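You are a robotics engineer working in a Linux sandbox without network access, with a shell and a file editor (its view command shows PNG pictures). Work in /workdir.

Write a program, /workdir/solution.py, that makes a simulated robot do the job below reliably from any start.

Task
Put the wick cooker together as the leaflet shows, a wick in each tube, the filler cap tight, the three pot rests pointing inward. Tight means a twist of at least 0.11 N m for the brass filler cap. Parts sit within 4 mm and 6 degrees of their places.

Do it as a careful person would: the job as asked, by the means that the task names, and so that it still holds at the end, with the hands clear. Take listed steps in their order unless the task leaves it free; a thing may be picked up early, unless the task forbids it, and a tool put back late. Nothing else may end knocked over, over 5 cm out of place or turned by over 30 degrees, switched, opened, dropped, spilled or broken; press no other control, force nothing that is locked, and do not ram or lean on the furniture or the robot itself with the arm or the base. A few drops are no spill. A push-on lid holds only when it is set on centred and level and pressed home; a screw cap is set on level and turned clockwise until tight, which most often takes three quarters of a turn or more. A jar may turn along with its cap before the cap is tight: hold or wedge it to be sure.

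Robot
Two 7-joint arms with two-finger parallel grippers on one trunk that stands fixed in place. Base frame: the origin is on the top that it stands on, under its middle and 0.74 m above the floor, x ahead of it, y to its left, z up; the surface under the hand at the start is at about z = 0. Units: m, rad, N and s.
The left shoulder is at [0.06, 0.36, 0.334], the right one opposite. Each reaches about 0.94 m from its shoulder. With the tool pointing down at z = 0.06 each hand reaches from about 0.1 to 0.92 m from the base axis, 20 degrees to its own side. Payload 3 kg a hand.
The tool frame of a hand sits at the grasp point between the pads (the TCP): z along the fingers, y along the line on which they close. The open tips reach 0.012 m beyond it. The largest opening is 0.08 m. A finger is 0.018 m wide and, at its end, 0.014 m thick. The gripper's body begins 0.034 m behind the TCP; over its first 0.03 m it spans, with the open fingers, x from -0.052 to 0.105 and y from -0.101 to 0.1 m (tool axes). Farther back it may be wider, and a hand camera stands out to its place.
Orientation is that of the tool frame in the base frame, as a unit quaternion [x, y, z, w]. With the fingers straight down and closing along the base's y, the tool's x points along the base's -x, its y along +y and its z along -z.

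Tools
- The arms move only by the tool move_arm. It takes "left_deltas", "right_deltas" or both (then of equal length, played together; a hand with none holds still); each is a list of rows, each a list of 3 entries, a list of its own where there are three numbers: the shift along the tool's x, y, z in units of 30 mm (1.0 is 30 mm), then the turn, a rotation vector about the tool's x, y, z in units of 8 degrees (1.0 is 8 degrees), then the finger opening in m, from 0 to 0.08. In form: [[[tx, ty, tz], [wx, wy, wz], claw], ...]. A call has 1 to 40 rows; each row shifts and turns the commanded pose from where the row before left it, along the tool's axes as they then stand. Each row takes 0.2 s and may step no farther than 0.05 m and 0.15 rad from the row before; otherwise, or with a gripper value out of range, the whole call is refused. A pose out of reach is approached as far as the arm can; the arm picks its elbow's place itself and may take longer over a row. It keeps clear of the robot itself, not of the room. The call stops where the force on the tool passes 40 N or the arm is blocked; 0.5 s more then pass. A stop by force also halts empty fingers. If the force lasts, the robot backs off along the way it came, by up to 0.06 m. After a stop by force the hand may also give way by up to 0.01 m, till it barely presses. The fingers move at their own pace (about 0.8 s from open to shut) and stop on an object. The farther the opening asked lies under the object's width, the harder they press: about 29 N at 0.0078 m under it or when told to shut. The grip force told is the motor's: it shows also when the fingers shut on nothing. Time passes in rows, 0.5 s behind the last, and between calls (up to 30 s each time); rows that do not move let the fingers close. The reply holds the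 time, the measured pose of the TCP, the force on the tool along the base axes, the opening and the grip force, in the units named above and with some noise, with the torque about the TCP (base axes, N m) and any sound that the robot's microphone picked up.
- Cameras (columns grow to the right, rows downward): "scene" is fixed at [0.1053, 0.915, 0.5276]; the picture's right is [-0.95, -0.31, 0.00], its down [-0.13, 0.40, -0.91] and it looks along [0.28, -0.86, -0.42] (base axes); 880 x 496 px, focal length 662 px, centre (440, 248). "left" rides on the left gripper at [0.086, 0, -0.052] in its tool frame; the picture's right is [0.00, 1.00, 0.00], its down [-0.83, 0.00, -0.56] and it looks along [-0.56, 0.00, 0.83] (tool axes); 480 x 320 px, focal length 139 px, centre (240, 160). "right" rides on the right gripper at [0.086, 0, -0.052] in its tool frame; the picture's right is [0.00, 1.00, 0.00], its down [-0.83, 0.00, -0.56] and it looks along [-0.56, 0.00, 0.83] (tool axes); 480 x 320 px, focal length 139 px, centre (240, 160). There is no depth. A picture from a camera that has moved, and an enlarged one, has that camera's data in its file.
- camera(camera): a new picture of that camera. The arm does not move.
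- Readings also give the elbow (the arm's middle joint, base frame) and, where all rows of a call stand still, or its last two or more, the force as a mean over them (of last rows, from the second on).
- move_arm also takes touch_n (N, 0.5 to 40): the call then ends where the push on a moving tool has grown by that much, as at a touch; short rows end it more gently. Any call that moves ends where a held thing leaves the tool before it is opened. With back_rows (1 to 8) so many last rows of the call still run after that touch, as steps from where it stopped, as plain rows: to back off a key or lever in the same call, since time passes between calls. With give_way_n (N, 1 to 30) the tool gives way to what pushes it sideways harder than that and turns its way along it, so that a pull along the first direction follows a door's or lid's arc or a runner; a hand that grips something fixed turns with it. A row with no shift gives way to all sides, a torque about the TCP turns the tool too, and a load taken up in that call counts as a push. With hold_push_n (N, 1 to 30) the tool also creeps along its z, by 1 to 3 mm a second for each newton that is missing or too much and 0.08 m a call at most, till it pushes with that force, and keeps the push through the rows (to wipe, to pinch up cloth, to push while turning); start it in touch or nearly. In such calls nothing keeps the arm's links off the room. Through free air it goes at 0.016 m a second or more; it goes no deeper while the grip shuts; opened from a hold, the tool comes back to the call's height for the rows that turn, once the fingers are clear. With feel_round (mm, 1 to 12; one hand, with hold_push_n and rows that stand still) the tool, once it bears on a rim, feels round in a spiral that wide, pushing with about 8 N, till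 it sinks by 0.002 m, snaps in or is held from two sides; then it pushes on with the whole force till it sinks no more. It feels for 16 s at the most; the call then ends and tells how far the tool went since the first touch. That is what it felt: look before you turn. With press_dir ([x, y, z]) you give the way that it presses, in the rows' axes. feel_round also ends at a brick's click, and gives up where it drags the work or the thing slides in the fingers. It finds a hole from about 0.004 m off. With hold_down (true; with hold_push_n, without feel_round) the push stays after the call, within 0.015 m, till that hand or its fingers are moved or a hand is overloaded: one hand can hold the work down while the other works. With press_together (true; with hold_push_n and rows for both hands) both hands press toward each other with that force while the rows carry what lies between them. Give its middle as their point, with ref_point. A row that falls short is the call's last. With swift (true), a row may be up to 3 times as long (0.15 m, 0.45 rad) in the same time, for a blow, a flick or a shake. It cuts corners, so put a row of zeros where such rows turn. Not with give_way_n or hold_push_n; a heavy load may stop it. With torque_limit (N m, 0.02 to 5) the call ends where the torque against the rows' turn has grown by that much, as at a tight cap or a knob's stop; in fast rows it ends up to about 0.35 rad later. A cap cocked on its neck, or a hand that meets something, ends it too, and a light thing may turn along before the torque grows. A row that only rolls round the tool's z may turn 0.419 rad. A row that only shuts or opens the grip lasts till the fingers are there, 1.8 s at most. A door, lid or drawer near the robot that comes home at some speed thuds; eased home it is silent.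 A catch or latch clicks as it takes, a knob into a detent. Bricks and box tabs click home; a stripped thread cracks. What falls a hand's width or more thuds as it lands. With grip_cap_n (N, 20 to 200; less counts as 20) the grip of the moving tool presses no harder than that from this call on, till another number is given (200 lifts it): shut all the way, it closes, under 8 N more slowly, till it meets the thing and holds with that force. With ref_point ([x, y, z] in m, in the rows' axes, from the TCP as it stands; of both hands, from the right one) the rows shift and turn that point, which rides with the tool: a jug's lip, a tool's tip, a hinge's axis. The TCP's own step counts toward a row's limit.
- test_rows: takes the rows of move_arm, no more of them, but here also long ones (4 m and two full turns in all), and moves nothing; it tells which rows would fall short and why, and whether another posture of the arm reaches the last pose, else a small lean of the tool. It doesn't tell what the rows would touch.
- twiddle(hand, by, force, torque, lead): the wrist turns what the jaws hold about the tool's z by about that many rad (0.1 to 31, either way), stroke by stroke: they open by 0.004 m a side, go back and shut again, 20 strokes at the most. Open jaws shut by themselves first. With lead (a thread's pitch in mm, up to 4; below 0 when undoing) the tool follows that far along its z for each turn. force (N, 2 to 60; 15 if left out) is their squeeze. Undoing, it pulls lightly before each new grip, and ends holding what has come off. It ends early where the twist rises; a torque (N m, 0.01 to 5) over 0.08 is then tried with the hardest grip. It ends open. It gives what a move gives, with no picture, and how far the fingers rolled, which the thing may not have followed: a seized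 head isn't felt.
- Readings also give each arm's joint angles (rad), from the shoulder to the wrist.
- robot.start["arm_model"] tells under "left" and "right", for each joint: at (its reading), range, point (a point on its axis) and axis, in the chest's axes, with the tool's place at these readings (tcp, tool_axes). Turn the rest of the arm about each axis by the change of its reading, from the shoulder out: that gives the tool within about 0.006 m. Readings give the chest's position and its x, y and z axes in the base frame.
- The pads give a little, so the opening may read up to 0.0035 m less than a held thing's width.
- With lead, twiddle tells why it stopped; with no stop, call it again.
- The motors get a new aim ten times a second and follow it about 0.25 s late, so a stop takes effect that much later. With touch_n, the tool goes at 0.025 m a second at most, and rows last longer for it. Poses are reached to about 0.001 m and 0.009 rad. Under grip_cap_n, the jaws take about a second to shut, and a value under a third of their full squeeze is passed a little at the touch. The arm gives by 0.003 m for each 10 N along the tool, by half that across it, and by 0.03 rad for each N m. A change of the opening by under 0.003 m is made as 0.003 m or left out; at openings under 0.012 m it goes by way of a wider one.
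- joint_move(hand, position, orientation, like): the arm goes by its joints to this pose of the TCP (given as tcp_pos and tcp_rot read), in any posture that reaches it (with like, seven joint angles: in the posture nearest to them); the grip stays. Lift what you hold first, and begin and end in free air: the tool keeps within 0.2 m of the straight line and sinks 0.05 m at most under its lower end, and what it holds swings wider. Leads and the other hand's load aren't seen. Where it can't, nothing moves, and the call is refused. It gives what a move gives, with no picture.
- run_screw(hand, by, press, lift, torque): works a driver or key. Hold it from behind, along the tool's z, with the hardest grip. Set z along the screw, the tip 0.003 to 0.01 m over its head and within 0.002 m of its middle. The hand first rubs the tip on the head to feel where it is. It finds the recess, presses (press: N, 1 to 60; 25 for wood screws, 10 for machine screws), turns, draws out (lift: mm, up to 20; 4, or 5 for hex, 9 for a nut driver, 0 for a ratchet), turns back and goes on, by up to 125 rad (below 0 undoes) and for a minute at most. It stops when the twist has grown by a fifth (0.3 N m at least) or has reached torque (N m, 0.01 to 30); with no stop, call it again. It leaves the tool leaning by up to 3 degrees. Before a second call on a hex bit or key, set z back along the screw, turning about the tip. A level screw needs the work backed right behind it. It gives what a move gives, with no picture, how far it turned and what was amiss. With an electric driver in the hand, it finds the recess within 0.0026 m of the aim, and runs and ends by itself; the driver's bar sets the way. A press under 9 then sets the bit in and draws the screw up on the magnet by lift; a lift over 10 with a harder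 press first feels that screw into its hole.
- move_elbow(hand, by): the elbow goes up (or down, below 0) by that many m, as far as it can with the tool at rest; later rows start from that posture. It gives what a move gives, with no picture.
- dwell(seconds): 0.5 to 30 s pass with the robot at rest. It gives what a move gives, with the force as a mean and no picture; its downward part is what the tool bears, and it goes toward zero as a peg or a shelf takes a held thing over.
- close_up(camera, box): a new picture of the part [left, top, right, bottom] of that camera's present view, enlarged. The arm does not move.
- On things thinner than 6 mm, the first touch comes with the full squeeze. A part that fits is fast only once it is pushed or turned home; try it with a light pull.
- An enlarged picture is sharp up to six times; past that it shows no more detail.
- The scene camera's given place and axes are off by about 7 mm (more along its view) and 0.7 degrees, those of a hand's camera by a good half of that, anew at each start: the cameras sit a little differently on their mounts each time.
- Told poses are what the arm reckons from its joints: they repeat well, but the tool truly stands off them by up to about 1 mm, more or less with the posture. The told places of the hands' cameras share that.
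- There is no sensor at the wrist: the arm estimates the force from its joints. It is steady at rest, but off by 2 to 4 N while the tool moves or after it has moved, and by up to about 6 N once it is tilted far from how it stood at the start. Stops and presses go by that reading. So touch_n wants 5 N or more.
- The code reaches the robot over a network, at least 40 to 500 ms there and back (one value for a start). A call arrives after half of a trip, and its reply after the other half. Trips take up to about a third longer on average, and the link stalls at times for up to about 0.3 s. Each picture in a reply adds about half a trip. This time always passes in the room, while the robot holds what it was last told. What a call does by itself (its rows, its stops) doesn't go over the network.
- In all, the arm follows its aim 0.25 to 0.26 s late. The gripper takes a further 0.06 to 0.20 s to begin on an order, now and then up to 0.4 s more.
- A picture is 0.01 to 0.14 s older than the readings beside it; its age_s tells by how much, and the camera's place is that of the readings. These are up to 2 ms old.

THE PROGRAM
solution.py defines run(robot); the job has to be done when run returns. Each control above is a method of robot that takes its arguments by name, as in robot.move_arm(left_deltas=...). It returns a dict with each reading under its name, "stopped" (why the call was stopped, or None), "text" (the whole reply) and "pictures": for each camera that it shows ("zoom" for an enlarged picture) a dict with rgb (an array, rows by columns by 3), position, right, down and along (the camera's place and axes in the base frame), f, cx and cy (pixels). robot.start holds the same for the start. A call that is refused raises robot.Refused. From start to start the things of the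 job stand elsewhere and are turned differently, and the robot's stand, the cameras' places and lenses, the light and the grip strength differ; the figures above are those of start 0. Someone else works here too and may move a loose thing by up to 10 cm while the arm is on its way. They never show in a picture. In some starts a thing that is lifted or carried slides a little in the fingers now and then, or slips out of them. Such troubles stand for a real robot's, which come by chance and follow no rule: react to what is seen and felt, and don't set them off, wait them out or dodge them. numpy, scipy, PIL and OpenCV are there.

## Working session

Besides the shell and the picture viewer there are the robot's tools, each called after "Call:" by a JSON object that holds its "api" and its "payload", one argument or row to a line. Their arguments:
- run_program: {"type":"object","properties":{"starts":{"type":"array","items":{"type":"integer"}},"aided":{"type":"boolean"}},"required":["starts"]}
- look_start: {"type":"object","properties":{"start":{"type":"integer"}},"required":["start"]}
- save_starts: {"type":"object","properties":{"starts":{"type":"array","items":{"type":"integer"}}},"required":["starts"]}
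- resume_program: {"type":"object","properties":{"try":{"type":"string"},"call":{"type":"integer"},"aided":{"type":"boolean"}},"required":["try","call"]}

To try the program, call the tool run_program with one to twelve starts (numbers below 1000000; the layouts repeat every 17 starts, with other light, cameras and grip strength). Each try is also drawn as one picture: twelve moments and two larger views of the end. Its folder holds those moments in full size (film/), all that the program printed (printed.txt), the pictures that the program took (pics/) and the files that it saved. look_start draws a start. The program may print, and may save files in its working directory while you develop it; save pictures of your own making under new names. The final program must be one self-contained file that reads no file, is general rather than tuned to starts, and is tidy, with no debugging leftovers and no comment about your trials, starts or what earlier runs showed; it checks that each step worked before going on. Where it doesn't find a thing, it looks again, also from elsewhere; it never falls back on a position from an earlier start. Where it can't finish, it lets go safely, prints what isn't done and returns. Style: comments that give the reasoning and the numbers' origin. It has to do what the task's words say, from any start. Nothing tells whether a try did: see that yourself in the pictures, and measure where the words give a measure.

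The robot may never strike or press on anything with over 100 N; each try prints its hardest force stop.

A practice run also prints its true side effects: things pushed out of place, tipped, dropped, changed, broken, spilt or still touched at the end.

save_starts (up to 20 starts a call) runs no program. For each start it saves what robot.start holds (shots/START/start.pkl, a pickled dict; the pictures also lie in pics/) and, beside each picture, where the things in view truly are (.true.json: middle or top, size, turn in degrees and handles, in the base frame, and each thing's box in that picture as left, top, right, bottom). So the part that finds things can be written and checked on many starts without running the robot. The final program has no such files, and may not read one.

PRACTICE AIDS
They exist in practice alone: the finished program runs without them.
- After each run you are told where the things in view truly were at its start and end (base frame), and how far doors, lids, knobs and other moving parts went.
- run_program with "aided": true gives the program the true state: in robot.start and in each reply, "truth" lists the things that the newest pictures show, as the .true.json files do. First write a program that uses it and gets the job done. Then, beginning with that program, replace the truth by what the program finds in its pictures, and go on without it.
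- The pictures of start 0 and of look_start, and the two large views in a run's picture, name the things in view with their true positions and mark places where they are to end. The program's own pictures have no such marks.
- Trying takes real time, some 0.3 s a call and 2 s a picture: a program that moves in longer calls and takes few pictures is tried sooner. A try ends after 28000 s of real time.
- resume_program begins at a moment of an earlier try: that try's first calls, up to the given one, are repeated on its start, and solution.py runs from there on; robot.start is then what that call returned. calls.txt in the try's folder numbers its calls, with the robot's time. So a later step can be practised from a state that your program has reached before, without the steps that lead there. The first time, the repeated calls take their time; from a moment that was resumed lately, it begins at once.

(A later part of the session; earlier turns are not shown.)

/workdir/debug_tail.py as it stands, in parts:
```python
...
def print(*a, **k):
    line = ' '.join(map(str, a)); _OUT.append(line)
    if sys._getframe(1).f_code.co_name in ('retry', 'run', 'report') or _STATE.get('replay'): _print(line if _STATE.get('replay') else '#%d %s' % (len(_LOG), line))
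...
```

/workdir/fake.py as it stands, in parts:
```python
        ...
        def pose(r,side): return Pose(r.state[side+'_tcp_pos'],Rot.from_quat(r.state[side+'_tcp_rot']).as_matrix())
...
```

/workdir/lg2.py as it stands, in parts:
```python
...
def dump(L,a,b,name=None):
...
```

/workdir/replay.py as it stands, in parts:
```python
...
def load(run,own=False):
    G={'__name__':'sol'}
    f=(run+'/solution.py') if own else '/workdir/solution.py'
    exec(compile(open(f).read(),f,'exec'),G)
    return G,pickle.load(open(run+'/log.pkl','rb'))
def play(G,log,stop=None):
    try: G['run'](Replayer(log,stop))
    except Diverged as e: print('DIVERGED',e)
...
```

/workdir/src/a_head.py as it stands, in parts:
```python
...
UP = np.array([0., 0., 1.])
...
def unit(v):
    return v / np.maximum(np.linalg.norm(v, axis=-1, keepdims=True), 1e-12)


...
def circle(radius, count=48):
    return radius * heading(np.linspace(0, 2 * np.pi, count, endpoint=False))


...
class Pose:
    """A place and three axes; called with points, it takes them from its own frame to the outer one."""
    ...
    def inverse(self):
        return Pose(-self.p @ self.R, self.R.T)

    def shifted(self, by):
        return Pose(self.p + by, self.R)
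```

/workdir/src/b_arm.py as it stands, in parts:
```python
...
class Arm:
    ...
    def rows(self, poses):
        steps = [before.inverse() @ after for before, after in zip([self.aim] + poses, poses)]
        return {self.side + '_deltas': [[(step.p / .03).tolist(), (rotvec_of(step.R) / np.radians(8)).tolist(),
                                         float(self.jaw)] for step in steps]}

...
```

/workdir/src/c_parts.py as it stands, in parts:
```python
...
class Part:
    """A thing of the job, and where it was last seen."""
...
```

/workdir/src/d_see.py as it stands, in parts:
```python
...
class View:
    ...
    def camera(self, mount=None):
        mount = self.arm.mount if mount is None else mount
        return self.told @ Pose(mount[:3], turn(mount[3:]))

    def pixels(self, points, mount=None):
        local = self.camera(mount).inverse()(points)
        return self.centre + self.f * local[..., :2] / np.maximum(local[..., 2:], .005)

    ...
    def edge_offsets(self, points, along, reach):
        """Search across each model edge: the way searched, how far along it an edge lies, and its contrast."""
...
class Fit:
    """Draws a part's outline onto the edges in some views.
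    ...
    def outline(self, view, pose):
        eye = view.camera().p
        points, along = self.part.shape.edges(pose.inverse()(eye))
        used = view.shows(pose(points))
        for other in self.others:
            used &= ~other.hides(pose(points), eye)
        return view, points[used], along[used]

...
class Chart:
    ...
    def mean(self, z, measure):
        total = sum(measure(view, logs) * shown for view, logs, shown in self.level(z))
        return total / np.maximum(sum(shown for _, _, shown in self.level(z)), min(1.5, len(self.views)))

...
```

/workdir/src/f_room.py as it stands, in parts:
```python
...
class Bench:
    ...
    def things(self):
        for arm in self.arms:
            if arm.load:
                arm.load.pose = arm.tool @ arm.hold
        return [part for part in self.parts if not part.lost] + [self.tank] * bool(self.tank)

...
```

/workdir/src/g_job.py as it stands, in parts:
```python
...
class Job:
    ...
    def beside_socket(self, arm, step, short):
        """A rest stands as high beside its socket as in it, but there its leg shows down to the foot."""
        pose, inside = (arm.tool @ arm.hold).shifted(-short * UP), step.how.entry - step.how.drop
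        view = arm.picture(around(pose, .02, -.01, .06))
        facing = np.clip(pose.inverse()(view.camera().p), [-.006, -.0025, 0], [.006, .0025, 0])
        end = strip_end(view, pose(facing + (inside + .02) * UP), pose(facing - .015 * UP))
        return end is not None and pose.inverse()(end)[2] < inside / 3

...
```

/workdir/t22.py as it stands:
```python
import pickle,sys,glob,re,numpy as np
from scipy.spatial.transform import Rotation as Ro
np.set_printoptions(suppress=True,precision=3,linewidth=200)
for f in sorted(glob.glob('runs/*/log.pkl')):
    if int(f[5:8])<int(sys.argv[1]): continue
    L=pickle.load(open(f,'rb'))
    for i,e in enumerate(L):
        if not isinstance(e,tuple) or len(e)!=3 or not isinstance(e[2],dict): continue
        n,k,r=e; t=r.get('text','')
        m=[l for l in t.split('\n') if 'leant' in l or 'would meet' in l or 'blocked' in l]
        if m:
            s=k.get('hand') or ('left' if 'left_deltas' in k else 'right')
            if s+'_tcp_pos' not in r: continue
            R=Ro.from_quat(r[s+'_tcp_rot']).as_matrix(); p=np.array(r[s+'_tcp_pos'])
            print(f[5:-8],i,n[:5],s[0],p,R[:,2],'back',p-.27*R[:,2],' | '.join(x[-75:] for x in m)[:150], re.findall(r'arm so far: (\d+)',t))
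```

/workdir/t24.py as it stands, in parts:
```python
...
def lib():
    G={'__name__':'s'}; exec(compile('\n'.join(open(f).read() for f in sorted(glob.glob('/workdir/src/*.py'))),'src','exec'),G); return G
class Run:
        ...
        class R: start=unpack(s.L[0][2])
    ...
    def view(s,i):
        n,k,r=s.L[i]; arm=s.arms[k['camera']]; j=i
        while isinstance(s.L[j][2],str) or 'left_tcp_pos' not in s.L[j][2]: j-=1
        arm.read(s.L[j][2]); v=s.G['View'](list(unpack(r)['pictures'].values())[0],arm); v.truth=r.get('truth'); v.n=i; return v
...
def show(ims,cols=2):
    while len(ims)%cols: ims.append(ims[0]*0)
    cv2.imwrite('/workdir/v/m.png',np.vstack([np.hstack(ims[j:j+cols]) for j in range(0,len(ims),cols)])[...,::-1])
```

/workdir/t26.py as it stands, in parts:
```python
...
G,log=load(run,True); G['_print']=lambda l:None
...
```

```bash
cd /workdir && cat t24.py; cat t27.py; python t22.py 33 | cut -c1-200
```

```text
"""offline access to recorded views with the current library: helpers"""
import sys,pickle,glob,re,cv2,numpy as np
from replay import unpack
np.set_printoptions(suppress=True,precision=2,linewidth=200)
def lib():
    G={'__name__':'s'}; exec(compile('\n'.join(open(f).read() for f in sorted(glob.glob('/workdir/src/*.py'))),'src','exec'),G); return G
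class Run:
    def __init__(s,G,name):
        s.G=G; s.dir=glob.glob('/workdir/runs/'+name.replace(':','_start'))[0]; s.L=pickle.load(open(s.dir+'/log.pkl','rb'))
        class R: start=unpack(s.L[0][2])
        s.arms={side:G['Arm'](R,side) for side in('left','right')}
        s.debug=open(s.dir+'/debug.txt').read()
        for side,a,b in re.findall(r'mount (\w+) \[(.*?)\] \[(.*?)\]',s.debug):
            s.arms[side].mount=np.r_[np.array(a.split(),float)/1000,np.radians(np.array(b.split(),float))]
        for i in range(1,12):
            n,k,r=s.L[i]
            if n=='camera':
                try: s.arms[k['camera']].cast=G['colour_cast'](s.view(i))
                except Exception: pass
    def view(s,i):
        n,k,r=s.L[i]; arm=s.arms[k['camera']]; j=i
        while isinstance(s.L[j][2],str) or 'left_tcp_pos' not in s.L[j][2]: j-=1
        arm.read(s.L[j][2]); v=s.G['View'](list(unpack(r)['pictures'].values())[0],arm); v.truth=r.get('truth'); v.n=i; return v
    def true(s,i,name):
        return [t for t in s.L[i][2].get('truth') or [] if name in t['name']]
def draw(G,fit,v,scale=1.4,box=None):
    im=np.clip(np.exp(v.logs)-6,0,255).astype(np.uint8); o=np.zeros(2)
    if box is not None: im=im[box[1]:box[3],box[0]:box[2]]; o=np.array(box[:2])
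    k=480*scale/im.shape[1]; im=cv2.resize(im,(int(480*scale),int(320*scale)),interpolation=cv2.INTER_CUBIC).copy(); pose=fit.pose()
    _,P,A=fit.outline(v,pose)
    if len(P):
        across,off,con,pix=v.edge_offsets(pose(P),A@pose.R.T,.0007)
        for (u,w),f,c in zip((v.pixels(pose(P))-o+.5)*k-.5,off,con):
            cv2.circle(im,(int(u*16),int(w*16)),14,(255,0,255) if c>.06 and abs(f)<max(.0005,pix) else (255,0,0),-1,cv2.LINE_AA,4)
    im=im[::-1,::-1].copy(); cv2.putText(im,'%d %s %.2f'%(v.n,fit.part.kind,fit.support),(3,14),0,.5,(255,255,0),1); return im
def show(ims,cols=2):
    while len(ims)%cols: ims.append(ims[0]*0)
    cv2.imwrite('/workdir/v/m.png',np.vstack([np.hstack(ims[j:j+cols]) for j in range(0,len(ims),cols)])[...,::-1])
"""python t27.py kinds: rerun captured locate calls with the current library"""
from t24 import *
import time
G=lib(); Pose,Part=G['Pose'],G['Part']; kinds=sys.argv[1].split(','); only=sys.argv[2] if len(sys.argv)>2 else ''
NAME={'cap':'filler cap','spreader':'spreader','wick':'cotton wick','rest':'pot rest','narrow':'narrow','wide':'wide','shield':'shield'}
rows=[]; t0=time.time()
for f in sorted(glob.glob('v/loc_*%s*.pkl'%only)):
    name=f[6:-4].replace('_',':'); r=Run(G,name)
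    for c in pickle.load(open(f,'rb')):
        if c['kind'] not in kinds: continue
        views=[r.view(i) for i in c['views']]; board=Pose(*c['board'])
        ground=lambda p: .008*np.all(np.abs(board.inverse()(p)[:2])<[.15,.36])
        fit=G['locate'](Part(c['kind'],Pose(*c['pose'])),views,[Part(k,Pose(p,R)) for k,p,R in c['others']],ground,*([.003] if c['who']=='confirm' else []))
        P=fit.pose(); mid=P([.017,0,.064] if c['kind']=='rest' else [0,0,G['SHAPES'][c['kind']].height/2])
        ts=[t for i in c['views'] for t in r.true(i,NAME[c['kind']])]
        t=min(ts,key=lambda t:np.linalg.norm(t['centre']-mid)) if ts else dict(centre=np.zeros(3),tilt=0)
        e=1000*(mid-t['centre']); tilt=np.degrees(np.arccos(min(P.R[2,2],1))); rows.append((c['kind'],np.linalg.norm(e),fit.support,abs(tilt-t['tilt'])))
        if np.linalg.norm(e)>2.2 or abs(tilt-t['tilt'])>2.5 or fit.support<.65: print(name,c['views'],c['who'],c['kind'],'sup %.2f'%fit.support,'err',e.round(1),'tilt %.0f/%s'%(tilt,t['tilt']))
for k in kinds:
    a=np.array([r[1:] for r in rows if r[0]==k]); good=(a[:,0]<3)&(a[:,2]<3)
    print(k,len(a),'good',good.sum(),'err %.2f'%a[good,0].mean(),'sup good',np.percentile(a[good,1],[0,10,50]),'bad',np.sort(a[~good,1])[::-1][:8])
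print('%.0fs'%(time.time()-t0))
037_start0 365 move_ r [ 0.342 -0.127  0.046] [ 0.221 -0.453 -0.864] back [ 0.282 -0.004  0.28 ] the right wrist leant on something, up to 27 N | ked (hand on something outside); the commanded pose is
037_start0 366 move_ r [ 0.342 -0.127  0.22 ] [ 0.221 -0.449 -0.866] back [ 0.282 -0.006  0.454] the right wrist leant on something, up to 12 N []
037_start0 404 move_ r [ 0.391 -0.106  0.104] [ 0.091  0.516 -0.852] back [ 0.366 -0.246  0.334] the right forearm leant on something, up to 31 N | ight hand): the arm was blocked; the commanded pose 
037_start0 405 move_ r [ 0.391 -0.105  0.105] [ 0.091  0.516 -0.852] back [ 0.366 -0.245  0.335] the right forearm leant on something, up to 34 N |  (forearm on something outside); the commanded pose 
037_start0 406 move_ r [ 0.39  -0.104  0.107] [ 0.091  0.516 -0.852] back [ 0.366 -0.243  0.337] the right forearm leant on something, up to 15 N | ight hand): the arm was blocked; the commanded pose 
037_start0 407 move_ r [ 0.389 -0.103  0.11 ] [ 0.091  0.516 -0.852] back [ 0.365 -0.242  0.34 ] the right forearm leant on something, up to 25 N | ight hand): the arm was blocked; the commanded pose 
037_start0 408 move_ r [ 0.389 -0.102  0.111] [ 0.091  0.516 -0.852] back [ 0.365 -0.241  0.341] the right forearm leant on something, up to 10 N | ight hand): the arm was blocked; the commanded pose 
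037_start0 409 move_ r [ 0.388 -0.101  0.114] [ 0.091  0.516 -0.852] back [ 0.364 -0.24   0.344] the right forearm leant on something, up to 34 N |  (forearm on something outside); the commanded pose 
037_start0 410 move_ r [ 0.388 -0.1    0.116] [ 0.091  0.516 -0.852] back [ 0.363 -0.239  0.346] the right forearm leant on something, up to 10 N | ight hand): the arm was blocked; the commanded pose 
037_start0 411 move_ r [ 0.387 -0.098  0.117] [ 0.091  0.516 -0.852] back [ 0.362 -0.237  0.348] the right forearm leant on something, up to 21 N |  (forearm on something outside); the commanded pose 
037_start0 412 move_ r [ 0.387 -0.098  0.12 ] [ 0.091  0.516 -0.852] back [ 0.362 -0.237  0.35 ] the right forearm leant on something, up to 11 N | ight hand): the arm was blocked; the commanded pose 
037_start0 413 move_ r [ 0.385 -0.096  0.122] [ 0.09   0.516 -0.852] back [ 0.361 -0.235  0.352] the right forearm leant on something, up to 50 N |  (forearm on something outside); the commanded pose 
037_start0 414 move_ r [ 0.385 -0.095  0.123] [ 0.09   0.516 -0.852] back [ 0.361 -0.234  0.353] the right forearm leant on something, up to 10 N | ight hand): the arm was blocked; the commanded pose 
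037_start0 415 move_ r [ 0.385 -0.095  0.124] [ 0.09   0.516 -0.852] back [ 0.36  -0.234  0.354] the right forearm leant on something, up to 11 N |  (forearm on something outside); the commanded pose 
037_start0 416 move_ r [ 0.384 -0.093  0.126] [ 0.09   0.516 -0.852] back [ 0.36  -0.232  0.356] the right forearm leant on something, up to 19 N |  (forearm on something outside); the commanded pose 
037_start0 417 move_ r [ 0.383 -0.091  0.129] [ 0.088  0.516 -0.852] back [ 0.359 -0.23   0.359] the right forearm leant on something, up to 22 N | ight hand): the arm was blocked; the commanded pose 
037_start0 418 move_ r [ 0.382 -0.09   0.131] [ 0.088  0.516 -0.852] back [ 0.359 -0.229  0.361] the right forearm leant on something, up to 29 N | ight hand): the arm was blocked; the commanded pose 
037_start0 419 move_ r [ 0.381 -0.088  0.133] [ 0.084  0.517 -0.852] back [ 0.358 -0.228  0.363] the right forearm leant on something, up to 36 N |  (forearm on something outside); the commanded pose 
037_start0 420 move_ r [ 0.38  -0.087  0.134] [ 0.084  0.515 -0.853] back [ 0.358 -0.226  0.365] the right forearm leant on something, up to 23 N | ight hand): the arm was blocked; the commanded pose 
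037_start0 421 move_ r [ 0.379 -0.085  0.136] [ 0.083  0.517 -0.852] back [ 0.356 -0.225  0.366] the right forearm leant on something, up to 34 N |  (forearm on something outside); the commanded pose 
037_start0 422 move_ r [ 0.378 -0.084  0.137] [ 0.08   0.518 -0.852] back [ 0.357 -0.224  0.367] the right forearm leant on something, up to 33 N |  (forearm on something outside); the commanded pose 
037_start0 423 move_ r [ 0.377 -0.083  0.139] [ 0.078  0.516 -0.853] back [ 0.356 -0.222  0.369] the right forearm leant on something, up to 33 N |  (forearm on something outside); the commanded pose 
037_start0 424 move_ r [ 0.376 -0.08   0.141] [ 0.077  0.519 -0.852] back [ 0.355 -0.22   0.371] the right forearm leant on something, up to 42 N |  (forearm on something outside); the commanded pose 
037_start0 425 move_ r [ 0.375 -0.08   0.141] [ 0.076  0.519 -0.852] back [ 0.355 -0.22   0.371] the right forearm leant on something, up to 22 N |  (forearm on something outside); the commanded pose 
037_start0 426 move_ r [ 0.375 -0.079  0.143] [ 0.076  0.519 -0.852] back [ 0.354 -0.219  0.373] the right forearm leant on something, up to 21 N | ight hand): the arm was blocked; the commanded pose 
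037_start0 427 move_ r [ 0.374 -0.078  0.144] [ 0.076  0.519 -0.852] back [ 0.354 -0.218  0.374] the right forearm leant on something, up to 19 N |  (forearm on something outside); the commanded pose 
037_start0 428 move_ r [ 0.374 -0.077  0.145] [ 0.076  0.519 -0.852] back [ 0.353 -0.217  0.375] the right forearm leant on something, up to 14 N |  (forearm on something outside); the commanded pose 
037_start0 429 move_ r [ 0.373 -0.077  0.146] [ 0.076  0.519 -0.852] back [ 0.353 -0.217  0.376] the right forearm leant on something, up to 14 N |  (forearm on something outside); the commanded pose 
037_start0 430 move_ r [ 0.373 -0.076  0.147] [ 0.076  0.519 -0.852] back [ 0.352 -0.216  0.377] the right forearm leant on something, up to 13 N |  (forearm on something outside); the commanded pose 
037_start0 431 move_ r [ 0.372 -0.075  0.148] [ 0.076  0.519 -0.852] back [ 0.352 -0.215  0.378] the right forearm leant on something, up to 14 N |  (forearm on something outside); the commanded pose 
037_start0 432 move_ r [ 0.371 -0.073  0.151] [ 0.075  0.517 -0.853] back [ 0.351 -0.213  0.381] the right forearm leant on something, up to 35 N |  (forearm on something outside); the commanded pose 
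037_start0 433 move_ r [ 0.37  -0.072  0.152] [ 0.075  0.517 -0.853] back [ 0.35  -0.212  0.382] the right forearm leant on something, up to 26 N |  (forearm on something outside); the commanded pose 
037_start0 434 move_ r [ 0.37  -0.072  0.153] [ 0.075  0.517 -0.853] back [ 0.349 -0.211  0.384] the right forearm leant on something, up to 27 N |  (forearm on something outside); the commanded pose 
037_start0 435 move_ r [ 0.369 -0.071  0.155] [ 0.075  0.519 -0.852] back [ 0.349 -0.211  0.385] the right forearm leant on something, up to 21 N |  (forearm on something outside); the commanded pose 
037_start0 436 move_ r [ 0.368 -0.069  0.156] [ 0.073  0.519 -0.852] back [ 0.348 -0.209  0.386] the right forearm leant on something, up to 29 N |  (forearm on something outside); the commanded pose 
037_start0 437 move_ r [ 0.367 -0.068  0.157] [ 0.07   0.518 -0.852] back [ 0.348 -0.208  0.387] the right forearm leant on something, up to 33 N |  (forearm on something outside); the commanded pose 
038_start0 615 move_ r [ 0.401 -0.147  0.087] [-0.064  0.062 -0.996] back [ 0.418 -0.164  0.356] the right forearm leant on something, up to 21 N | ight hand): the arm was blocked; the commanded pose 
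038_start0 616 joint r [ 0.4   -0.148  0.16 ] [-0.064  0.064 -0.996] back [ 0.417 -0.166  0.429] the right forearm leant on something, up to 19 N []
```

```bash
cd /workdir && grep -l "v/loc_" *.py; cat t26.py; cat replay.py; ls v/loc_* ; python - <<'E'
import pickle,numpy as np
L=pickle.load(open('runs/038_start0/log.pkl','rb'))
print(L[0][2]['arm_model']['right']['range'])
E
```

```text
t26.py
t27.py
t28.py
"""python t26.py RUN:START : capture the locate calls of a run as plain data"""
from replay import *
import glob
name=sys.argv[1]; run=glob.glob('runs/'+name.replace(':','_start'))[0]
G,log=load(run,True); G['_print']=lambda l:None
init=G['View'].__init__
def i2(v,p,a): init(v,p,a); v.n=G['_STATE']['pic']
G['View'].__init__=i2
loc=G['locate']; out=[]; job=[None]
ji=G['Job'].__init__
def j2(j,r): job[0]=j; ji(j,r)
G['Job'].__init__=j2
def l2(part,views,others,*a):
    b=job[0].bench.board
    out.append(dict(kind=part.kind,pose=(part.pose.p,part.pose.R),views=[v.n for v in views],others=[(o.kind,o.pose.p,o.pose.R) for o in others if o is not part],who=sys._getframe(1).f_code.co_name,board=(b.p,b.R)))
    return loc(part,views,others,*a)
G['locate']=l2
play(G,log,int(sys.argv[2]) if len(sys.argv)>2 else None)
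pickle.dump(out,open('v/loc_%s.pkl'%name.replace(':','_'),'wb')); print(name,len(out))
"""python replay.py runs/NNN_startS [own]  - replays a recorded run offline; stops where the calls differ"""
import sys,pickle,cv2,numpy as np
from geo import tile,show
class Diverged(BaseException): pass
def unpack(r):
    r=dict(r); r['pictures']={k:dict(p,rgb=cv2.imdecode(p['rgb'],1)) for k,p in r['pictures'].items()}; return r
class Replayer:
    replay=1
    class Refused(Exception): pass
    def __init__(s,log,stop=None): s.log=log; s.i=0; s.start=unpack(log[0][2]); s.stop=stop
    def __getattr__(s,name):
        def call(**kw):
            s.i+=1
            if s.stop and s.i>s.stop: raise Diverged('stop')
            if s.i>=len(s.log): raise Diverged('end of log; next call %s'%name)
            n,k,r=s.log[s.i]
            if n!=name or (name=='joint_move' and np.linalg.norm(np.subtract(k['position'],kw['position']))>.004): raise Diverged('call %d: %s vs recorded %s'%(s.i,name,n))
            if isinstance(r,str): raise s.Refused(r)
            return unpack(r)
        return call
def load(run,own=False):
    G={'__name__':'sol'}
    f=(run+'/solution.py') if own else '/workdir/solution.py'
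    exec(compile(open(f).read(),f,'exec'),G)
    return G,pickle.load(open(run+'/log.pkl','rb'))
def play(G,log,stop=None):
    try: G['run'](Replayer(log,stop))
    except Diverged as e: print('DIVERGED',e)
if __name__=='__main__':
    play(*load(sys.argv[1].rstrip('/'),len(sys.argv)>2))
v/loc_031_1.pkl
v/loc_031_2.pkl
v/loc_031_4.pkl
v/loc_032_3.pkl
v/loc_032_5.pkl
v/loc_032_6.pkl
[[-2.86234, 2.86234], [-1.72788, 1.72788], [-2.86234, 2.86234], [0.10472, 3.03687], [-2.86234, 2.86234], [-0.57596, 3.12414], [-3.64774, 2.07694]]
```

```bash
cd /workdir && cat > t50.py <<'E'
"""python t50.py RUN:START : capture locate and measure_load calls of a run as plain data"""
from replay import *
import glob
name=sys.argv[1]; run=glob.glob('runs/'+name.replace(':','_start'))[0]
G,log=load(run,True); G['_print']=lambda l:None
init=G['View'].__init__; made=[]
def i2(v,p,a): init(v,p,a); v.n=G['_STATE']['pic']; made.append(v.n)
G['View'].__init__=i2
loc=G['locate']; out=[]; loads=[]; job=[None]
ji=G['Job'].__init__
def j2(j,r): job[0]=j; ji(j,r)
G['Job'].__init__=j2
def oth(others,part): return [(o.kind,o.pose.p,o.pose.R) for o in others if o is not part]
def l2(part,views,others,*a):
    b=job[0].bench
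    out.append(dict(kind=part.kind,pose=(part.pose.p,part.pose.R),views=[v.n for v in views],others=oth(others,part),who=sys._getframe(1).f_code.co_name,board=(b.board.p,b.board.R),tank=(b.tank.pose.p,b.tank.pose.R)))
    return loc(part,views,others,*a)
G['locate']=l2
ml=G['Job'].measure_load
def m2(j,arm):
    d=dict(kind=arm.load.kind,side=arm.side,before=(arm.hold.p,arm.hold.R),others=oth(j.bench.things(),arm.load),id=id(arm.load)); n=len(made)
    try: ml(j,arm)
    finally: d.update(views=made[n:],after=(arm.hold.p,arm.hold.R),tool=(arm.tool.p,arm.tool.R)); loads.append(d)
G['Job'].measure_load=m2
play(G,log,int(sys.argv[2]) if len(sys.argv)>2 else None)
pickle.dump(out,open('v/loc_%s.pkl'%name.replace(':','_'),'wb')); pickle.dump(loads,open('v/load_%s.pkl'%name.replace(':','_'),'wb')); print(name,len(out),len(loads))
E
export OMP_NUM_THREADS=1 OPENBLAS_NUM_THREADS=1; time (printf '%s\n' 038:0 036:25 036:26 036:27 036:28 036:29 036:30 037:0 | xargs -P2 -n1 timeout 560 python t50.py)
```

```text
036:25 61 18
036:26 55 20
036:27 55 20
Still running in the background as job /tmp/bash_jobs.1000/3a6b1e8af8a5 (pid 9932).
```

```bash
cd /workdir && cat /tmp/bash_jobs.1000/3a6b1e8af8a5/stdout; ls v/load_*; cat > t51.py <<'E'
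"""show the top-end pictures of recorded measure_load calls: python t51.py kind n"""
from t24 import *
G=lib(); kind=sys.argv[1]; ims=[]; Pose=G['Pose']
for f in sorted(glob.glob('v/load_*.pkl')):
    name=f[7:-4].replace('_',':'); r=Run(G,name); seen=set()
    for c in pickle.load(open(f,'rb')):
        if c['kind']!=kind or c['id'] in seen and not (name=='036:28' and c['views'][0]<410): continue
        seen.add(c['id']); v=r.view(c['views'][0])
        im=np.clip(np.exp(v.logs)-6,0,255); im=(255*(im/255)**.6).astype(np.uint8)
        P=Pose(*c['tool'])@Pose(*c['before'])
        if kind=='rest': pts=[P([x,.005,.128]) for x in (-.006,.04)]
        else: pts=[P([0,0,.066])+.007*v.tool.R[:,1]]
        for u in v.pixels(np.array(pts)): cv2.circle(im,tuple(map(int,u)),4,(255,0,255),-1)
        im=cv2.resize(im[::-1,::-1],(255,170),interpolation=cv2.INTER_AREA).copy(); cv2.putText(im,'%s %d'%(name,v.n),(3,14),0,.45,(255,255,0),1); ims.append(im)
show(ims[:int(sys.argv[2])],5)
E
python t51.py rest 30
```

```text
036:25 61 18
036:26 55 20
036:27 55 20
036:28 155 19
036:29 98 18
036:30 59 18
037:0 77 8
v/load_036_25.pkl
v/load_036_26.pkl
v/load_036_27.pkl
v/load_036_28.pkl
v/load_036_29.pkl
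v/load_036_30.pkl
v/load_037_0.pkl
```

View /workdir/v/m.png

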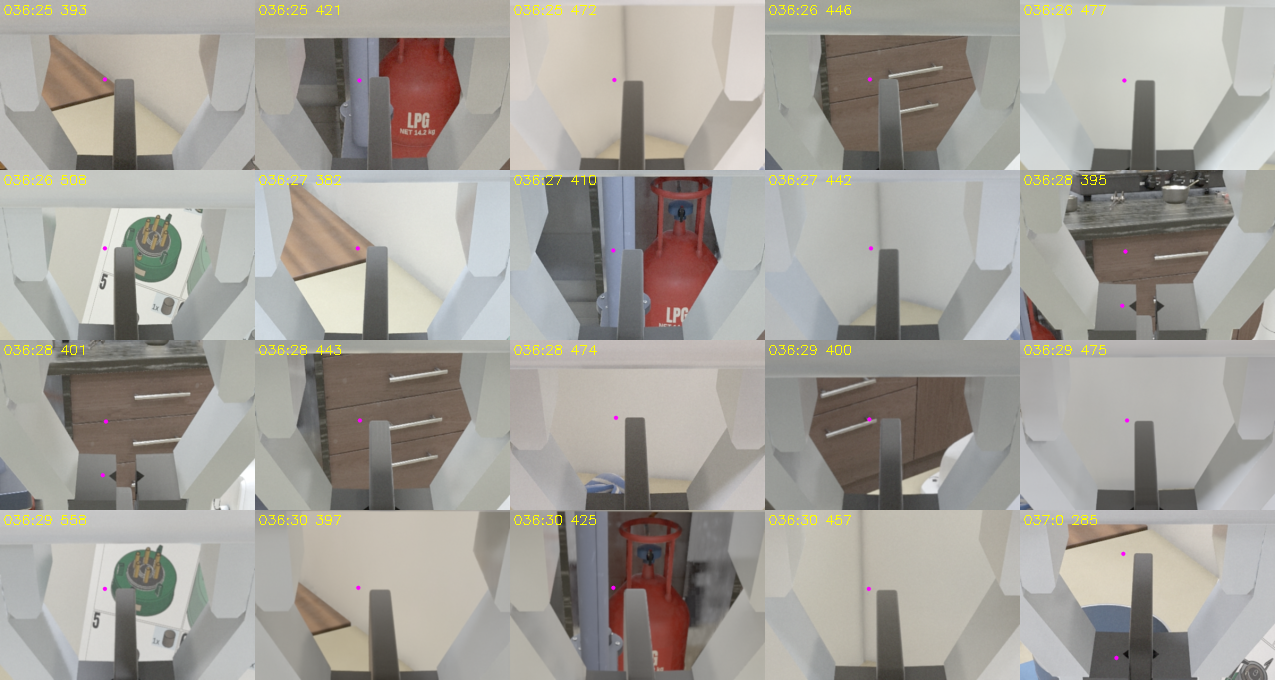

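```bash
cd /workdir && cat > t52.py <<'E'
"""crown test on recorded loads"""
from t24 import *
G=lib(); Pose,Part,Fit,UP=G['Pose'],G['Part'],G['Fit'],G['UP']; rows={}
def crown(fit,view,n=12):
    pose=fit.pose(); _,P,A=fit.outline(view,pose); top=np.argsort(view.pixels(pose(P))[:,1])[-n:]
    _,off,con,pix=view.edge_offsets(pose(P[top]),A[top]@pose.R.T,.0007)
    return np.mean(G['ramp'](con,.03,.1)*(np.abs(off)<max(.0005,pix)))
for f in sorted(glob.glob('v/load_036*.pkl')):
    name=f[7:-4].replace('_',':'); r=Run(G,name)
    for c in pickle.load(open(f,'rb')):
        v=r.view(c['views'][0]); P=Pose(*c['tool'])@Pose(*c['after']); oth=[Part(k,Pose(p,R)) for k,p,R in c['others']]
        res=[crown(Fit(Part(c['kind'],P.shifted(-d*UP)),[v],[0]*6,others=oth),v) for d in (0,.004,.008,-.004,-.008)]
        rows.setdefault(c['kind'],[]).append(res)
        if res[0]<.65: print(name,c['views'],c['kind'],np.array(res))
for k,a in rows.items():
    a=np.array(a); print(k,len(a),'right',np.percentile(a[:,0],[0,10,50]),'wrong 50/90/100',[np.percentile(a[:,i],[50,90,100]) for i in (1,2,3,4)])
E
python t52.py; python t51.py wick 25
```

```text
036:25 [421, 422] rest [0.6  0.58 0.53 0.79 1.  ]
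036:27 [313] wide [0.42 0.19 0.29 0.18 0.21]
036:27 [316] wide [0.42 0.19 0.16 0.05 0.09]
036:27 [337] shield [0.64 0.07 0.06 0.27 0.09]
036:28 [395, 396] rest [0.61 0.72 0.62 0.85 0.88]
036:28 [411, 412] rest [0.61 0.91 0.89 0.75 0.92]
036:30 [331] wide [0.65 0.48 0.3  0.08 0.11]
cap 13 right [0.83 0.86 1.  ] wrong 50/90/100 [array([0.29, 0.4 , 0.48]), array([0.3 , 0.72, 0.86]), array([0.41, 0.61, 0.83]), array([0.25, 0.58, 0.78])]
wick 37 right [0.72 0.83 1.  ] wrong 50/90/100 [array([0.26, 0.52, 0.88]), array([0.33, 0.45, 0.56]), array([0.2 , 0.73, 0.97]), array([0.7 , 0.92, 1.  ])]
narrow 6 right [0.92 0.96 1.  ] wrong 50/90/100 [array([0.78, 1.  , 1.  ]), array([0.48, 0.71, 0.82]), array([0.28, 0.66, 0.92]), array([0.77, 0.96, 1.  ])]
wide 8 right [0.42 0.42 0.79] wrong 50/90/100 [array([0.19, 0.45, 0.48]), array([0.28, 0.37, 0.47]), array([0.23, 0.42, 0.5 ]), array([0.18, 0.37, 0.5 ])]
shield 6 right [0.64 0.66 0.67] wrong 50/90/100 [array([0.04, 0.11, 0.14]), array([0.04, 0.15, 0.23]), array([0.39, 0.52, 0.64]), array([0.34, 0.48, 0.55])]
spreader 6 right [0.83 0.86 0.91] wrong 50/90/100 [array([0.51, 0.66, 0.67]), array([0.57, 0.73, 0.86]), array([0.35, 0.64, 0.73]), array([0.38, 0.65, 0.74])]
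rest 37 right [0.6  0.81 1.  ] wrong 50/90/100 [array([0.51, 0.76, 0.91]), array([0.36, 0.72, 0.98]), array([0.25, 0.73, 0.85]), array([0.42, 0.91, 1.  ])]
```

View /workdir/v/m.png

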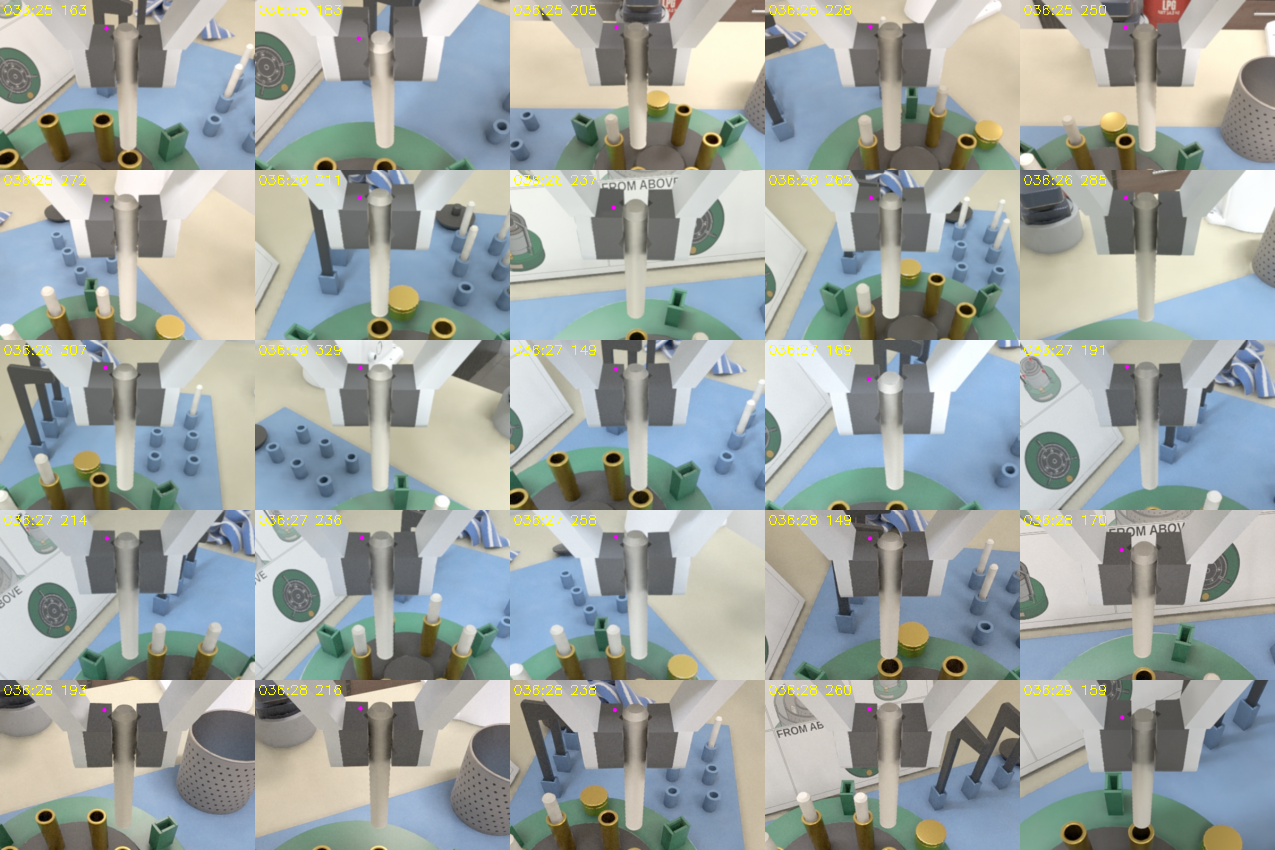

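```bash
cd /workdir && python lg2.py 036:28 390 424 "pot rest" | cut -c1-200 | grep -v "^4[01][0-9] close_up \[\]"; sed -n '/picked call 39/,/== rest  call 42/p' runs/036_start28/debug.txt | cut -c1-150 | head -24
```

```text
390 close_up [('n pot rest', [0.438, -0.147, 0.071], 3, 0.0), ('n pot rest', [0.438, -0.197, 0.071], 3, 0.0), ('n pot rest', [0.438, -0.247, 0.071], 3, 0.0)]
391 move_ r 1 {} [ 0.4539 -0.1469  0.1292] z [-0.161  0.007 -0.987] F [1.6, -2.4, 1.2] w 0.005 
392 move_ r 8 {} [ 0.4538 -0.147   0.1696] z [-0.161  0.009 -0.987] F [1.0, -0.6, -0.4] w 0.0043 
393 move_ r 8 {} [ 0.4538 -0.1479  0.2795] z [-0.161  0.009 -0.987] F [2.5, -1.3, -1.2] w 0.0043 
394 joint r 0 {} [ 0.448  -0.0325  0.3078] z [-0.2    0.077 -0.977] F [-1.0, -0.9, 0.1] w 0.0043 
395 close_up [('n pot rest', [0.429, -0.026, 0.234], 1, -22.0), ('n pot rest', [0.438, -0.197, 0.071], 3, 0.0), ('n pot rest', [0.438, -0.247, 0.071], 3, 0.0)]
396 close_up [('n pot rest', [0.43, -0.026, 0.234], 1, -22.0), ('n pot rest', [0.438, -0.197, 0.071], 3, 0.0), ('n pot rest', [0.438, -0.247, 0.071], 3, 0.0)]
397 close_up [('n pot rest', [0.43, -0.026, 0.234], 1, -22.0), ('n pot rest', [0.438, -0.197, 0.071], 3, 0.0), ('n pot rest', [0.438, -0.247, 0.071], 3, 0.0)]
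398 close_up [('n pot rest', [0.43, -0.026, 0.234], 1, -22.0), ('n pot rest', [0.438, -0.197, 0.071], 3, 0.0), ('n pot rest', [0.438, -0.247, 0.071], 3, 0.0)]
399 move_ r 1 {} [ 0.4483 -0.0333  0.3078] z [-0.192  0.088 -0.978] F [0.5, -1.4, -0.1] w 0.0043 
400 move_ r 19 {'touch_n': 10.0} [ 0.4485 -0.0327  0.2236] z [-0.192  0.086 -0.978] F [0.2, -1.2, 1.4] w 0.0043 
401 close_up [('n pot rest', [0.431, -0.026, 0.15], 0, -22.0), ('n pot rest', [0.438, -0.197, 0.071], 3, 0.0), ('n pot rest', [0.438, -0.247, 0.071], 3, 0.0)]
402 close_up [('n pot rest', [0.431, -0.026, 0.15], 0, -22.0), ('n pot rest', [0.438, -0.197, 0.071], 3, 0.0), ('n pot rest', [0.438, -0.247, 0.071], 3, 0.0)]
403 close_up [('n pot rest', [0.431, -0.026, 0.15], 0, -22.0), ('n pot rest', [0.438, -0.197, 0.071], 3, 0.0), ('n pot rest', [0.438, -0.247, 0.071], 3, 0.0)]
404 close_up [('n pot rest', [0.431, -0.026, 0.15], 0, -22.0), ('n pot rest', [0.438, -0.197, 0.071], 3, 0.0), ('n pot rest', [0.438, -0.247, 0.071], 3, 0.0)]
405 move_ r 1 {} [ 0.4478 -0.0324  0.2236] z [-0.192  0.094 -0.977] F [0.3, -0.3, 1.0] w 0.0045 
406 move_ r 10 {'touch_n': 6.0} [ 0.4473 -0.0328  0.2008] z [-0.194  0.096 -0.976] F [0.3, -2.6, 1.0] w 0.0045 stopped in row 8 (right hand): the force on the tool changed
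407 move_ r 2 {'hold_push_n': 6.0, 'feel_round': 3, 'press_dir': [0.21179767378984546, 0.016086355141874828, 0.9771811370239702]} [ 0.4516 -0.0339  0.1999] z [-0.199  0.093 -0.976] F [-1.4, 1.5, 5.6] 
408 move_ r 6 {'touch_n': 6.0} [ 0.4519 -0.0344  0.1999] z [-0.196  0.097 -0.976] F [0.2, 0.7, 2.1] w 0.0045 stopped in row 3 (right hand): the force on the tool changed
409 move_ r 16 {} [ 0.4506 -0.0344  0.3071] z [-0.196  0.095 -0.976] F [-0.3, -0.2, 0.6] w 0.0043 
410 joint r 0 {} [ 0.4473 -0.0331  0.3082] z [-0.196  0.097 -0.976] F [0.7, -2.0, 0.9] w 0.0043 
411 close_up [('n pot rest', [0.428, -0.026, 0.236], 1, -22.0), ('n pot rest', [0.438, -0.197, 0.071], 3, 0.0), ('n pot rest', [0.438, -0.247, 0.071], 3, 0.0)]
412 close_up [('n pot rest', [0.428, -0.026, 0.236], 1, -22.0), ('n pot rest', [0.438, -0.197, 0.071], 3, 0.0), ('n pot rest', [0.438, -0.247, 0.071], 3, 0.0)]
413 close_up [('n pot rest', [0.428, -0.026, 0.235], 1, -22.0), ('n pot rest', [0.438, -0.197, 0.071], 3, 0.0), ('n pot rest', [0.438, -0.247, 0.071], 3, 0.0)]
414 close_up [('n pot rest', [0.428, -0.026, 0.235], 1, -22.0), ('n pot rest', [0.438, -0.197, 0.071], 3, 0.0), ('n pot rest', [0.438, -0.247, 0.071], 3, 0.0)]
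415 move_ r 1 {} [ 0.4471 -0.0331  0.3079] z [-0.188  0.099 -0.977] F [0.2, -0.8, 0.3] w 0.0043 
416 move_ r 19 {'touch_n': 10.0} [ 0.4481 -0.0325  0.2299] z [-0.188  0.099 -0.977] F [-0.7, -1.0, 2.1] w 0.0045 stopped in row 19 (right hand): the force on the tool change
417 move_ r 7 {} [ 0.4477 -0.0334  0.3101] z [-0.188  0.099 -0.977] F [0.0, -1.2, -0.4] w 0.0045 
418 joint r 0 {} [ 0.4542 -0.1471  0.3097] z [-0.161  0.034 -0.986] F [0.0, -1.9, 0.4] w 0.0045 
419 move_ r 29 {'touch_n': 10.0} [ 0.4553 -0.1463  0.1795] z [-0.161  0.034 -0.986] F [0.2, -0.7, -0.7] w 0.0045 
420 move_ r 13 {'touch_n': 6.0} [ 0.4554 -0.1459  0.1449] z [-0.161  0.034 -0.986] F [1.2, -1.0, 2.2] w 0.0045 stopped in row 11 (right hand): the force on the tool change
421 move_ r 2 {'hold_push_n': 6.0, 'feel_round': 3, 'press_dir': [0.16139434763813792, 0.03008619104481678, 0.9864312878547951]} [ 0.4587 -0.1461  0.1445] z [-0.163  0.032 -0.986] F [1.3, -1.5, 8.2] w
422 move_ r 6 {'touch_n': 6.0} [ 0.4582 -0.1461  0.1444] z [-0.161  0.029 -0.986] F [0.1, -0.4, 1.8] w 0.0045 stopped in row 3 (right hand): the force on the tool changed
423 move_ r 1 {} [ 0.4582 -0.1462  0.1444] z [-0.163  0.029 -0.986] F [-0.2, -0.6, 1.9] w 0.0163 
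424 move_ r 9 {} [ 0.4575 -0.1466  0.1941] z [-0.161  0.029 -0.986] F [-0.1, -1.7, 0.8] w 0.0163 
  picked call 393 w 0.0043
    fit #396 measure_load rest n2 sup 0.83 d [0.0 -0.1 -0.0] [ 0.3 -0.  -0. ] tilt 0.4 err [1.1 0.0 17.2] true tilt 1
    fit #398 see_tank tank n2 sup 0.78 d [0.3 -0.0 -0.0] [-0.  -0.  -0.1] tilt 0.0 err [0.1 0.2 -0.2] true tilt 0
    fit #402 measure_load rest n2 sup 0.87 d [0.0 0.0 0.0] [ 0.6 -0.  -0.2] tilt 0.3 err [0.6 -0.1 17.0] true tilt 0
    fit #404 see_tank tank n2 sup 0.73 d [-0.8 -0.0 -0.0] [ 0.   0.  -0.1] tilt 0.0 err [-0.7 0.2 -0.2] true tilt 0
   STOP 406 move_arm stopped in row 8 (right hand): the force on the tool changed by as much as was asked; the commanded pose now lies on the row's li
   STOP 408 move_arm stopped in row 3 (right hand): the force on the tool changed by as much as was asked; the commanded pose now lies on the row's li
Trying again: the pot rest did not go into its seat.
== rest  call 410 t 818 cpu 94
    fit #412 measure_load rest n2 sup 0.84 d [-0.0 -0.0 -0.0] [0.3 0.  0.2] tilt 0.5 err [2.1 -0.3 15.7] true tilt 1
    fit #414 see_tank tank n2 sup 0.88 d [0.6 0.0 -0.0] [ 0.  0. -0.] tilt 0.0 err [-0.1 0.2 -0.2] true tilt 0
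   STOP 416 move_arm stopped in row 19 (right hand): the force on the tool changed by as much as was asked; the commanded pose now lies on the row's l
Trying again: the right arm stopped (stopped in row 19 (right hand): the force on the tool changed by as much as was asked; the commanded pose now lie
== rest  call 417 t 825 cpu 94
   STOP 420 move_arm stopped in row 11 (right hand): the force on the tool changed by as much as was asked; the commanded pose now lies on the row's l
   STOP 422 move_arm stopped in row 3 (right hand): the force on the tool changed by as much as was asked; the commanded pose now lies on the row's li
Trying again: the pot rest needs another grip.
== rest  call 425 t 860 cpu 94
```

```bash
cd /workdir && cat > t53.py <<'E'
import pickle,glob,numpy as np
from scipy.spatial.transform import Rotation as Ro
np.set_printoptions(suppress=True,precision=1,linewidth=200)
rows={}
for f in sorted(glob.glob('v/load_036*.pkl')):
    last=None
    for c in pickle.load(open(f,'rb')):
        first=c['id']!=last; last=c['id']
        dR=np.degrees(Ro.from_matrix(c['after'][1]@c['before'][1].T).as_rotvec())
        H={'wick':.066,'rest':.128,'cap':.016,'narrow':.0845,'wide':.0845,'shield':.092,'spreader':.026}[c['kind']]
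        top=lambda h:h[0]+h[1]@[0,0,H-.012]
        rows.setdefault((c['kind'],first),[]).append(np.r_[1000*(top(c['after'])-top(c['before'])),dR[:2]])
for k in sorted(rows):
    a=np.array(rows[k]); print(k,len(a),'mean',a.mean(0),'sd',a.std(0),'max',np.abs(a).max(0))
E
python t53.py; sed -n '/def measure_load/,/def line_up/p' src_bak5/g_job.py
```

```text
('cap', False) 7 mean [ 0.1  0.  -0.  -0.   0.1] sd [0.1 0.  0.1 0.1 0.2] max [0.2 0.1 0.1 0.2 0.4]
('cap', True) 6 mean [ 0.2  0.  -0.4 -0.   0.4] sd [0.3 0.  0.2 0.1 0.7] max [0.6 0.1 0.8 0.2 1.7]
('narrow', True) 6 mean [-0.2 -0.  -0.3  0.1  0.1] sd [0.1 0.1 0.1 0.1 0.3] max [0.4 0.2 0.5 0.3 0.6]
('rest', False) 19 mean [ 0.  0. -0. -0.  0.] sd [0.  0.  0.  0.1 0. ] max [0.  0.2 0.  0.5 0. ]
('rest', True) 18 mean [ 0. -0. -0. -0. -0.] sd [0.  0.1 0.  0.1 0. ] max [0.  0.2 0.  0.3 0. ]
('shield', True) 6 mean [-0.1  0.5  0.6 -0.8  0.2] sd [0.5 0.1 0.4 0.  0.2] max [0.8 0.6 1.4 0.8 0.4]
('spreader', True) 6 mean [-0.3  0.   0.1  0.  -1.1] sd [0.1 0.1 0.2 0.2 0.4] max [0.4 0.1 0.3 0.3 1.7]
('wick', False) 1 mean [-0.1 -0.   0.5 -0.  -0.3] sd [0. 0. 0. 0. 0.] max [0.1 0.  0.5 0.  0.3]
('wick', True) 36 mean [-0.   0.1 -0.3 -0.  -0.1] sd [0.1 0.1 0.3 0.1 0.5] max [0.2 0.3 0.7 0.6 2.3]
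('wide', False) 2 mean [-0.2  0.3 -0.7 -0.1  1.2] sd [0.4 0.1 0.2 0.  1.3] max [0.5 0.4 1.  0.1 2.5]
('wide', True) 6 mean [-0.9 -0.1  0.4 -0.  -0. ] sd [0.6 0.4 0.7 0.4 0.9] max [2.1 0.5 1.8 0.4 2. ]
    def measure_load(self, arm):
        """See how the part now sits in the fingers. It can sag or swing there, but it hardly moves sideways."""
        part, jaws = arm.load, arm.tool.R[:, 1]
        level = unit(np.cross(jaws, UP))
        frame = Pose(arm.tool.p, np.c_[level, jaws, np.cross(level, jaws)])
        slack = np.array([.0003, .0003, .003, .015, .06, .02])
        if Part(part.kind, arm.source).lies():  # how it lay is less well known
            slack[[0, 2]] = .002
        part.pose = arm.tool @ arm.hold
        if part.kind == 'rest' and abs(jaws @ part.pose.R[:, 1]) > .9:
            views = [arm.picture(np.array([end - 1.3 * way, end + 1.3 * way]))
                     for end, way in rest_ends(part, arm.tool(arm.eye.p))]
            part.pose = rest_by_ends(part, views, slack, frame)
            slack *= [0, 1, 0, 1, 0, 1]
        else:
            views = [arm.picture(framing(part, .008))]
            if part.kind in ('wick', 'rest'):  # the far end of a long part tells most about its swing
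                views.append(arm.picture(around(part.pose, .02, -.02, .02)))
        fit = Fit(part, views, slack, frame, self.bench.things()).search(.003)
        if fit.support < SEEN:
            raise Trouble('the %s cannot be made out in the fingers' % HANDLING[part.kind].name)
        arm.hold = arm.tool.inverse() @ fit.pose()

    def line_up(self, arm, step, seat):
```

```bash
cd /workdir && cat > t54.py <<'E'
"""what rest_by_ends says on recorded loads"""
from t24 import *
G=lib(); Pose,Part,Fit,UP,unit=G['Pose'],G['Part'],G['Fit'],G['UP'],G['unit']
for f in sorted(glob.glob('v/load_*.pkl')):
    name=f[7:-4].replace('_',':'); r=Run(G,name); out=[]
    for c in pickle.load(open(f,'rb')):
        if c['kind']!='rest': continue
        views=[r.view(i) for i in c['views']]; T=Pose(*c['tool']); P=T@Pose(*c['before']); jaws=T.R[:,1]; level=unit(np.cross(jaws,UP))
        frame=Pose(T.p,np.c_[level,jaws,np.cross(level,jaws)]); rest=Part('rest',P)
        Q=G['rest_by_ends'](rest,views,np.array([.0003,.0003,.003,.015,.06,.02]),frame); d=P.inverse()@Q
        ok=''.join('+-'[G['strip_end'](v,e-w,e+w) is None] for v,(e,w) in zip(views,G['rest_ends'](rest,views[0].camera().p)))
        out.append('%d%s %.1f %.1f'%(c['views'][0],ok,1000*d.p[0],1000*d.p[2]))
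    print(name,' | '.join(out))
E
python t54.py
```

```text
036:25 393++ 0.7 -0.2 | 399++ 1.5 -0.5 | 421++ 3.8 -0.2 | 427++ 3.9 -0.3 | 472++ 5.3 -1.7 | 478++ 5.1 -1.7
036:26 446++ 0.5 0.3 | 452++ 0.6 0.0 | 477++ 0.9 -0.2 | 483++ 0.7 -0.3 | 508-+ 3.1 0.3 | 514++ 4.9 -1.2
036:27 382++ 0.3 0.3 | 388++ 0.1 0.3 | 410++ 0.5 -0.2 | 416++ 0.2 0.3 | 442++ 3.8 -1.3 | 448++ 3.5 -1.2
036:28 395++ -9.2 5.5 | 401++ -4.5 2.2 | 411++ -7.3 4.0 | 443++ -0.0 0.1 | 449++ 0.2 -0.0 | 474++ 0.7 -0.2 | 480++ 0.4 -0.2
036:29 400++ 1.7 -0.4 | 406++ 1.4 -0.2 | 475++ 0.8 -0.3 | 481++ 0.8 -0.3 | 558++ 0.4 0.0 | 564++ 0.2 -0.2
036:30 397++ 0.6 -0.6 | 403++ 0.3 -0.5 | 425++ 0.5 -0.4 | 431++ -0.0 -0.2 | 457++ 0.5 -0.5 | 463++ 0.0 -0.5
037:0 285++ 3.3 -0.8 | 291++ -0.5 0.4
```

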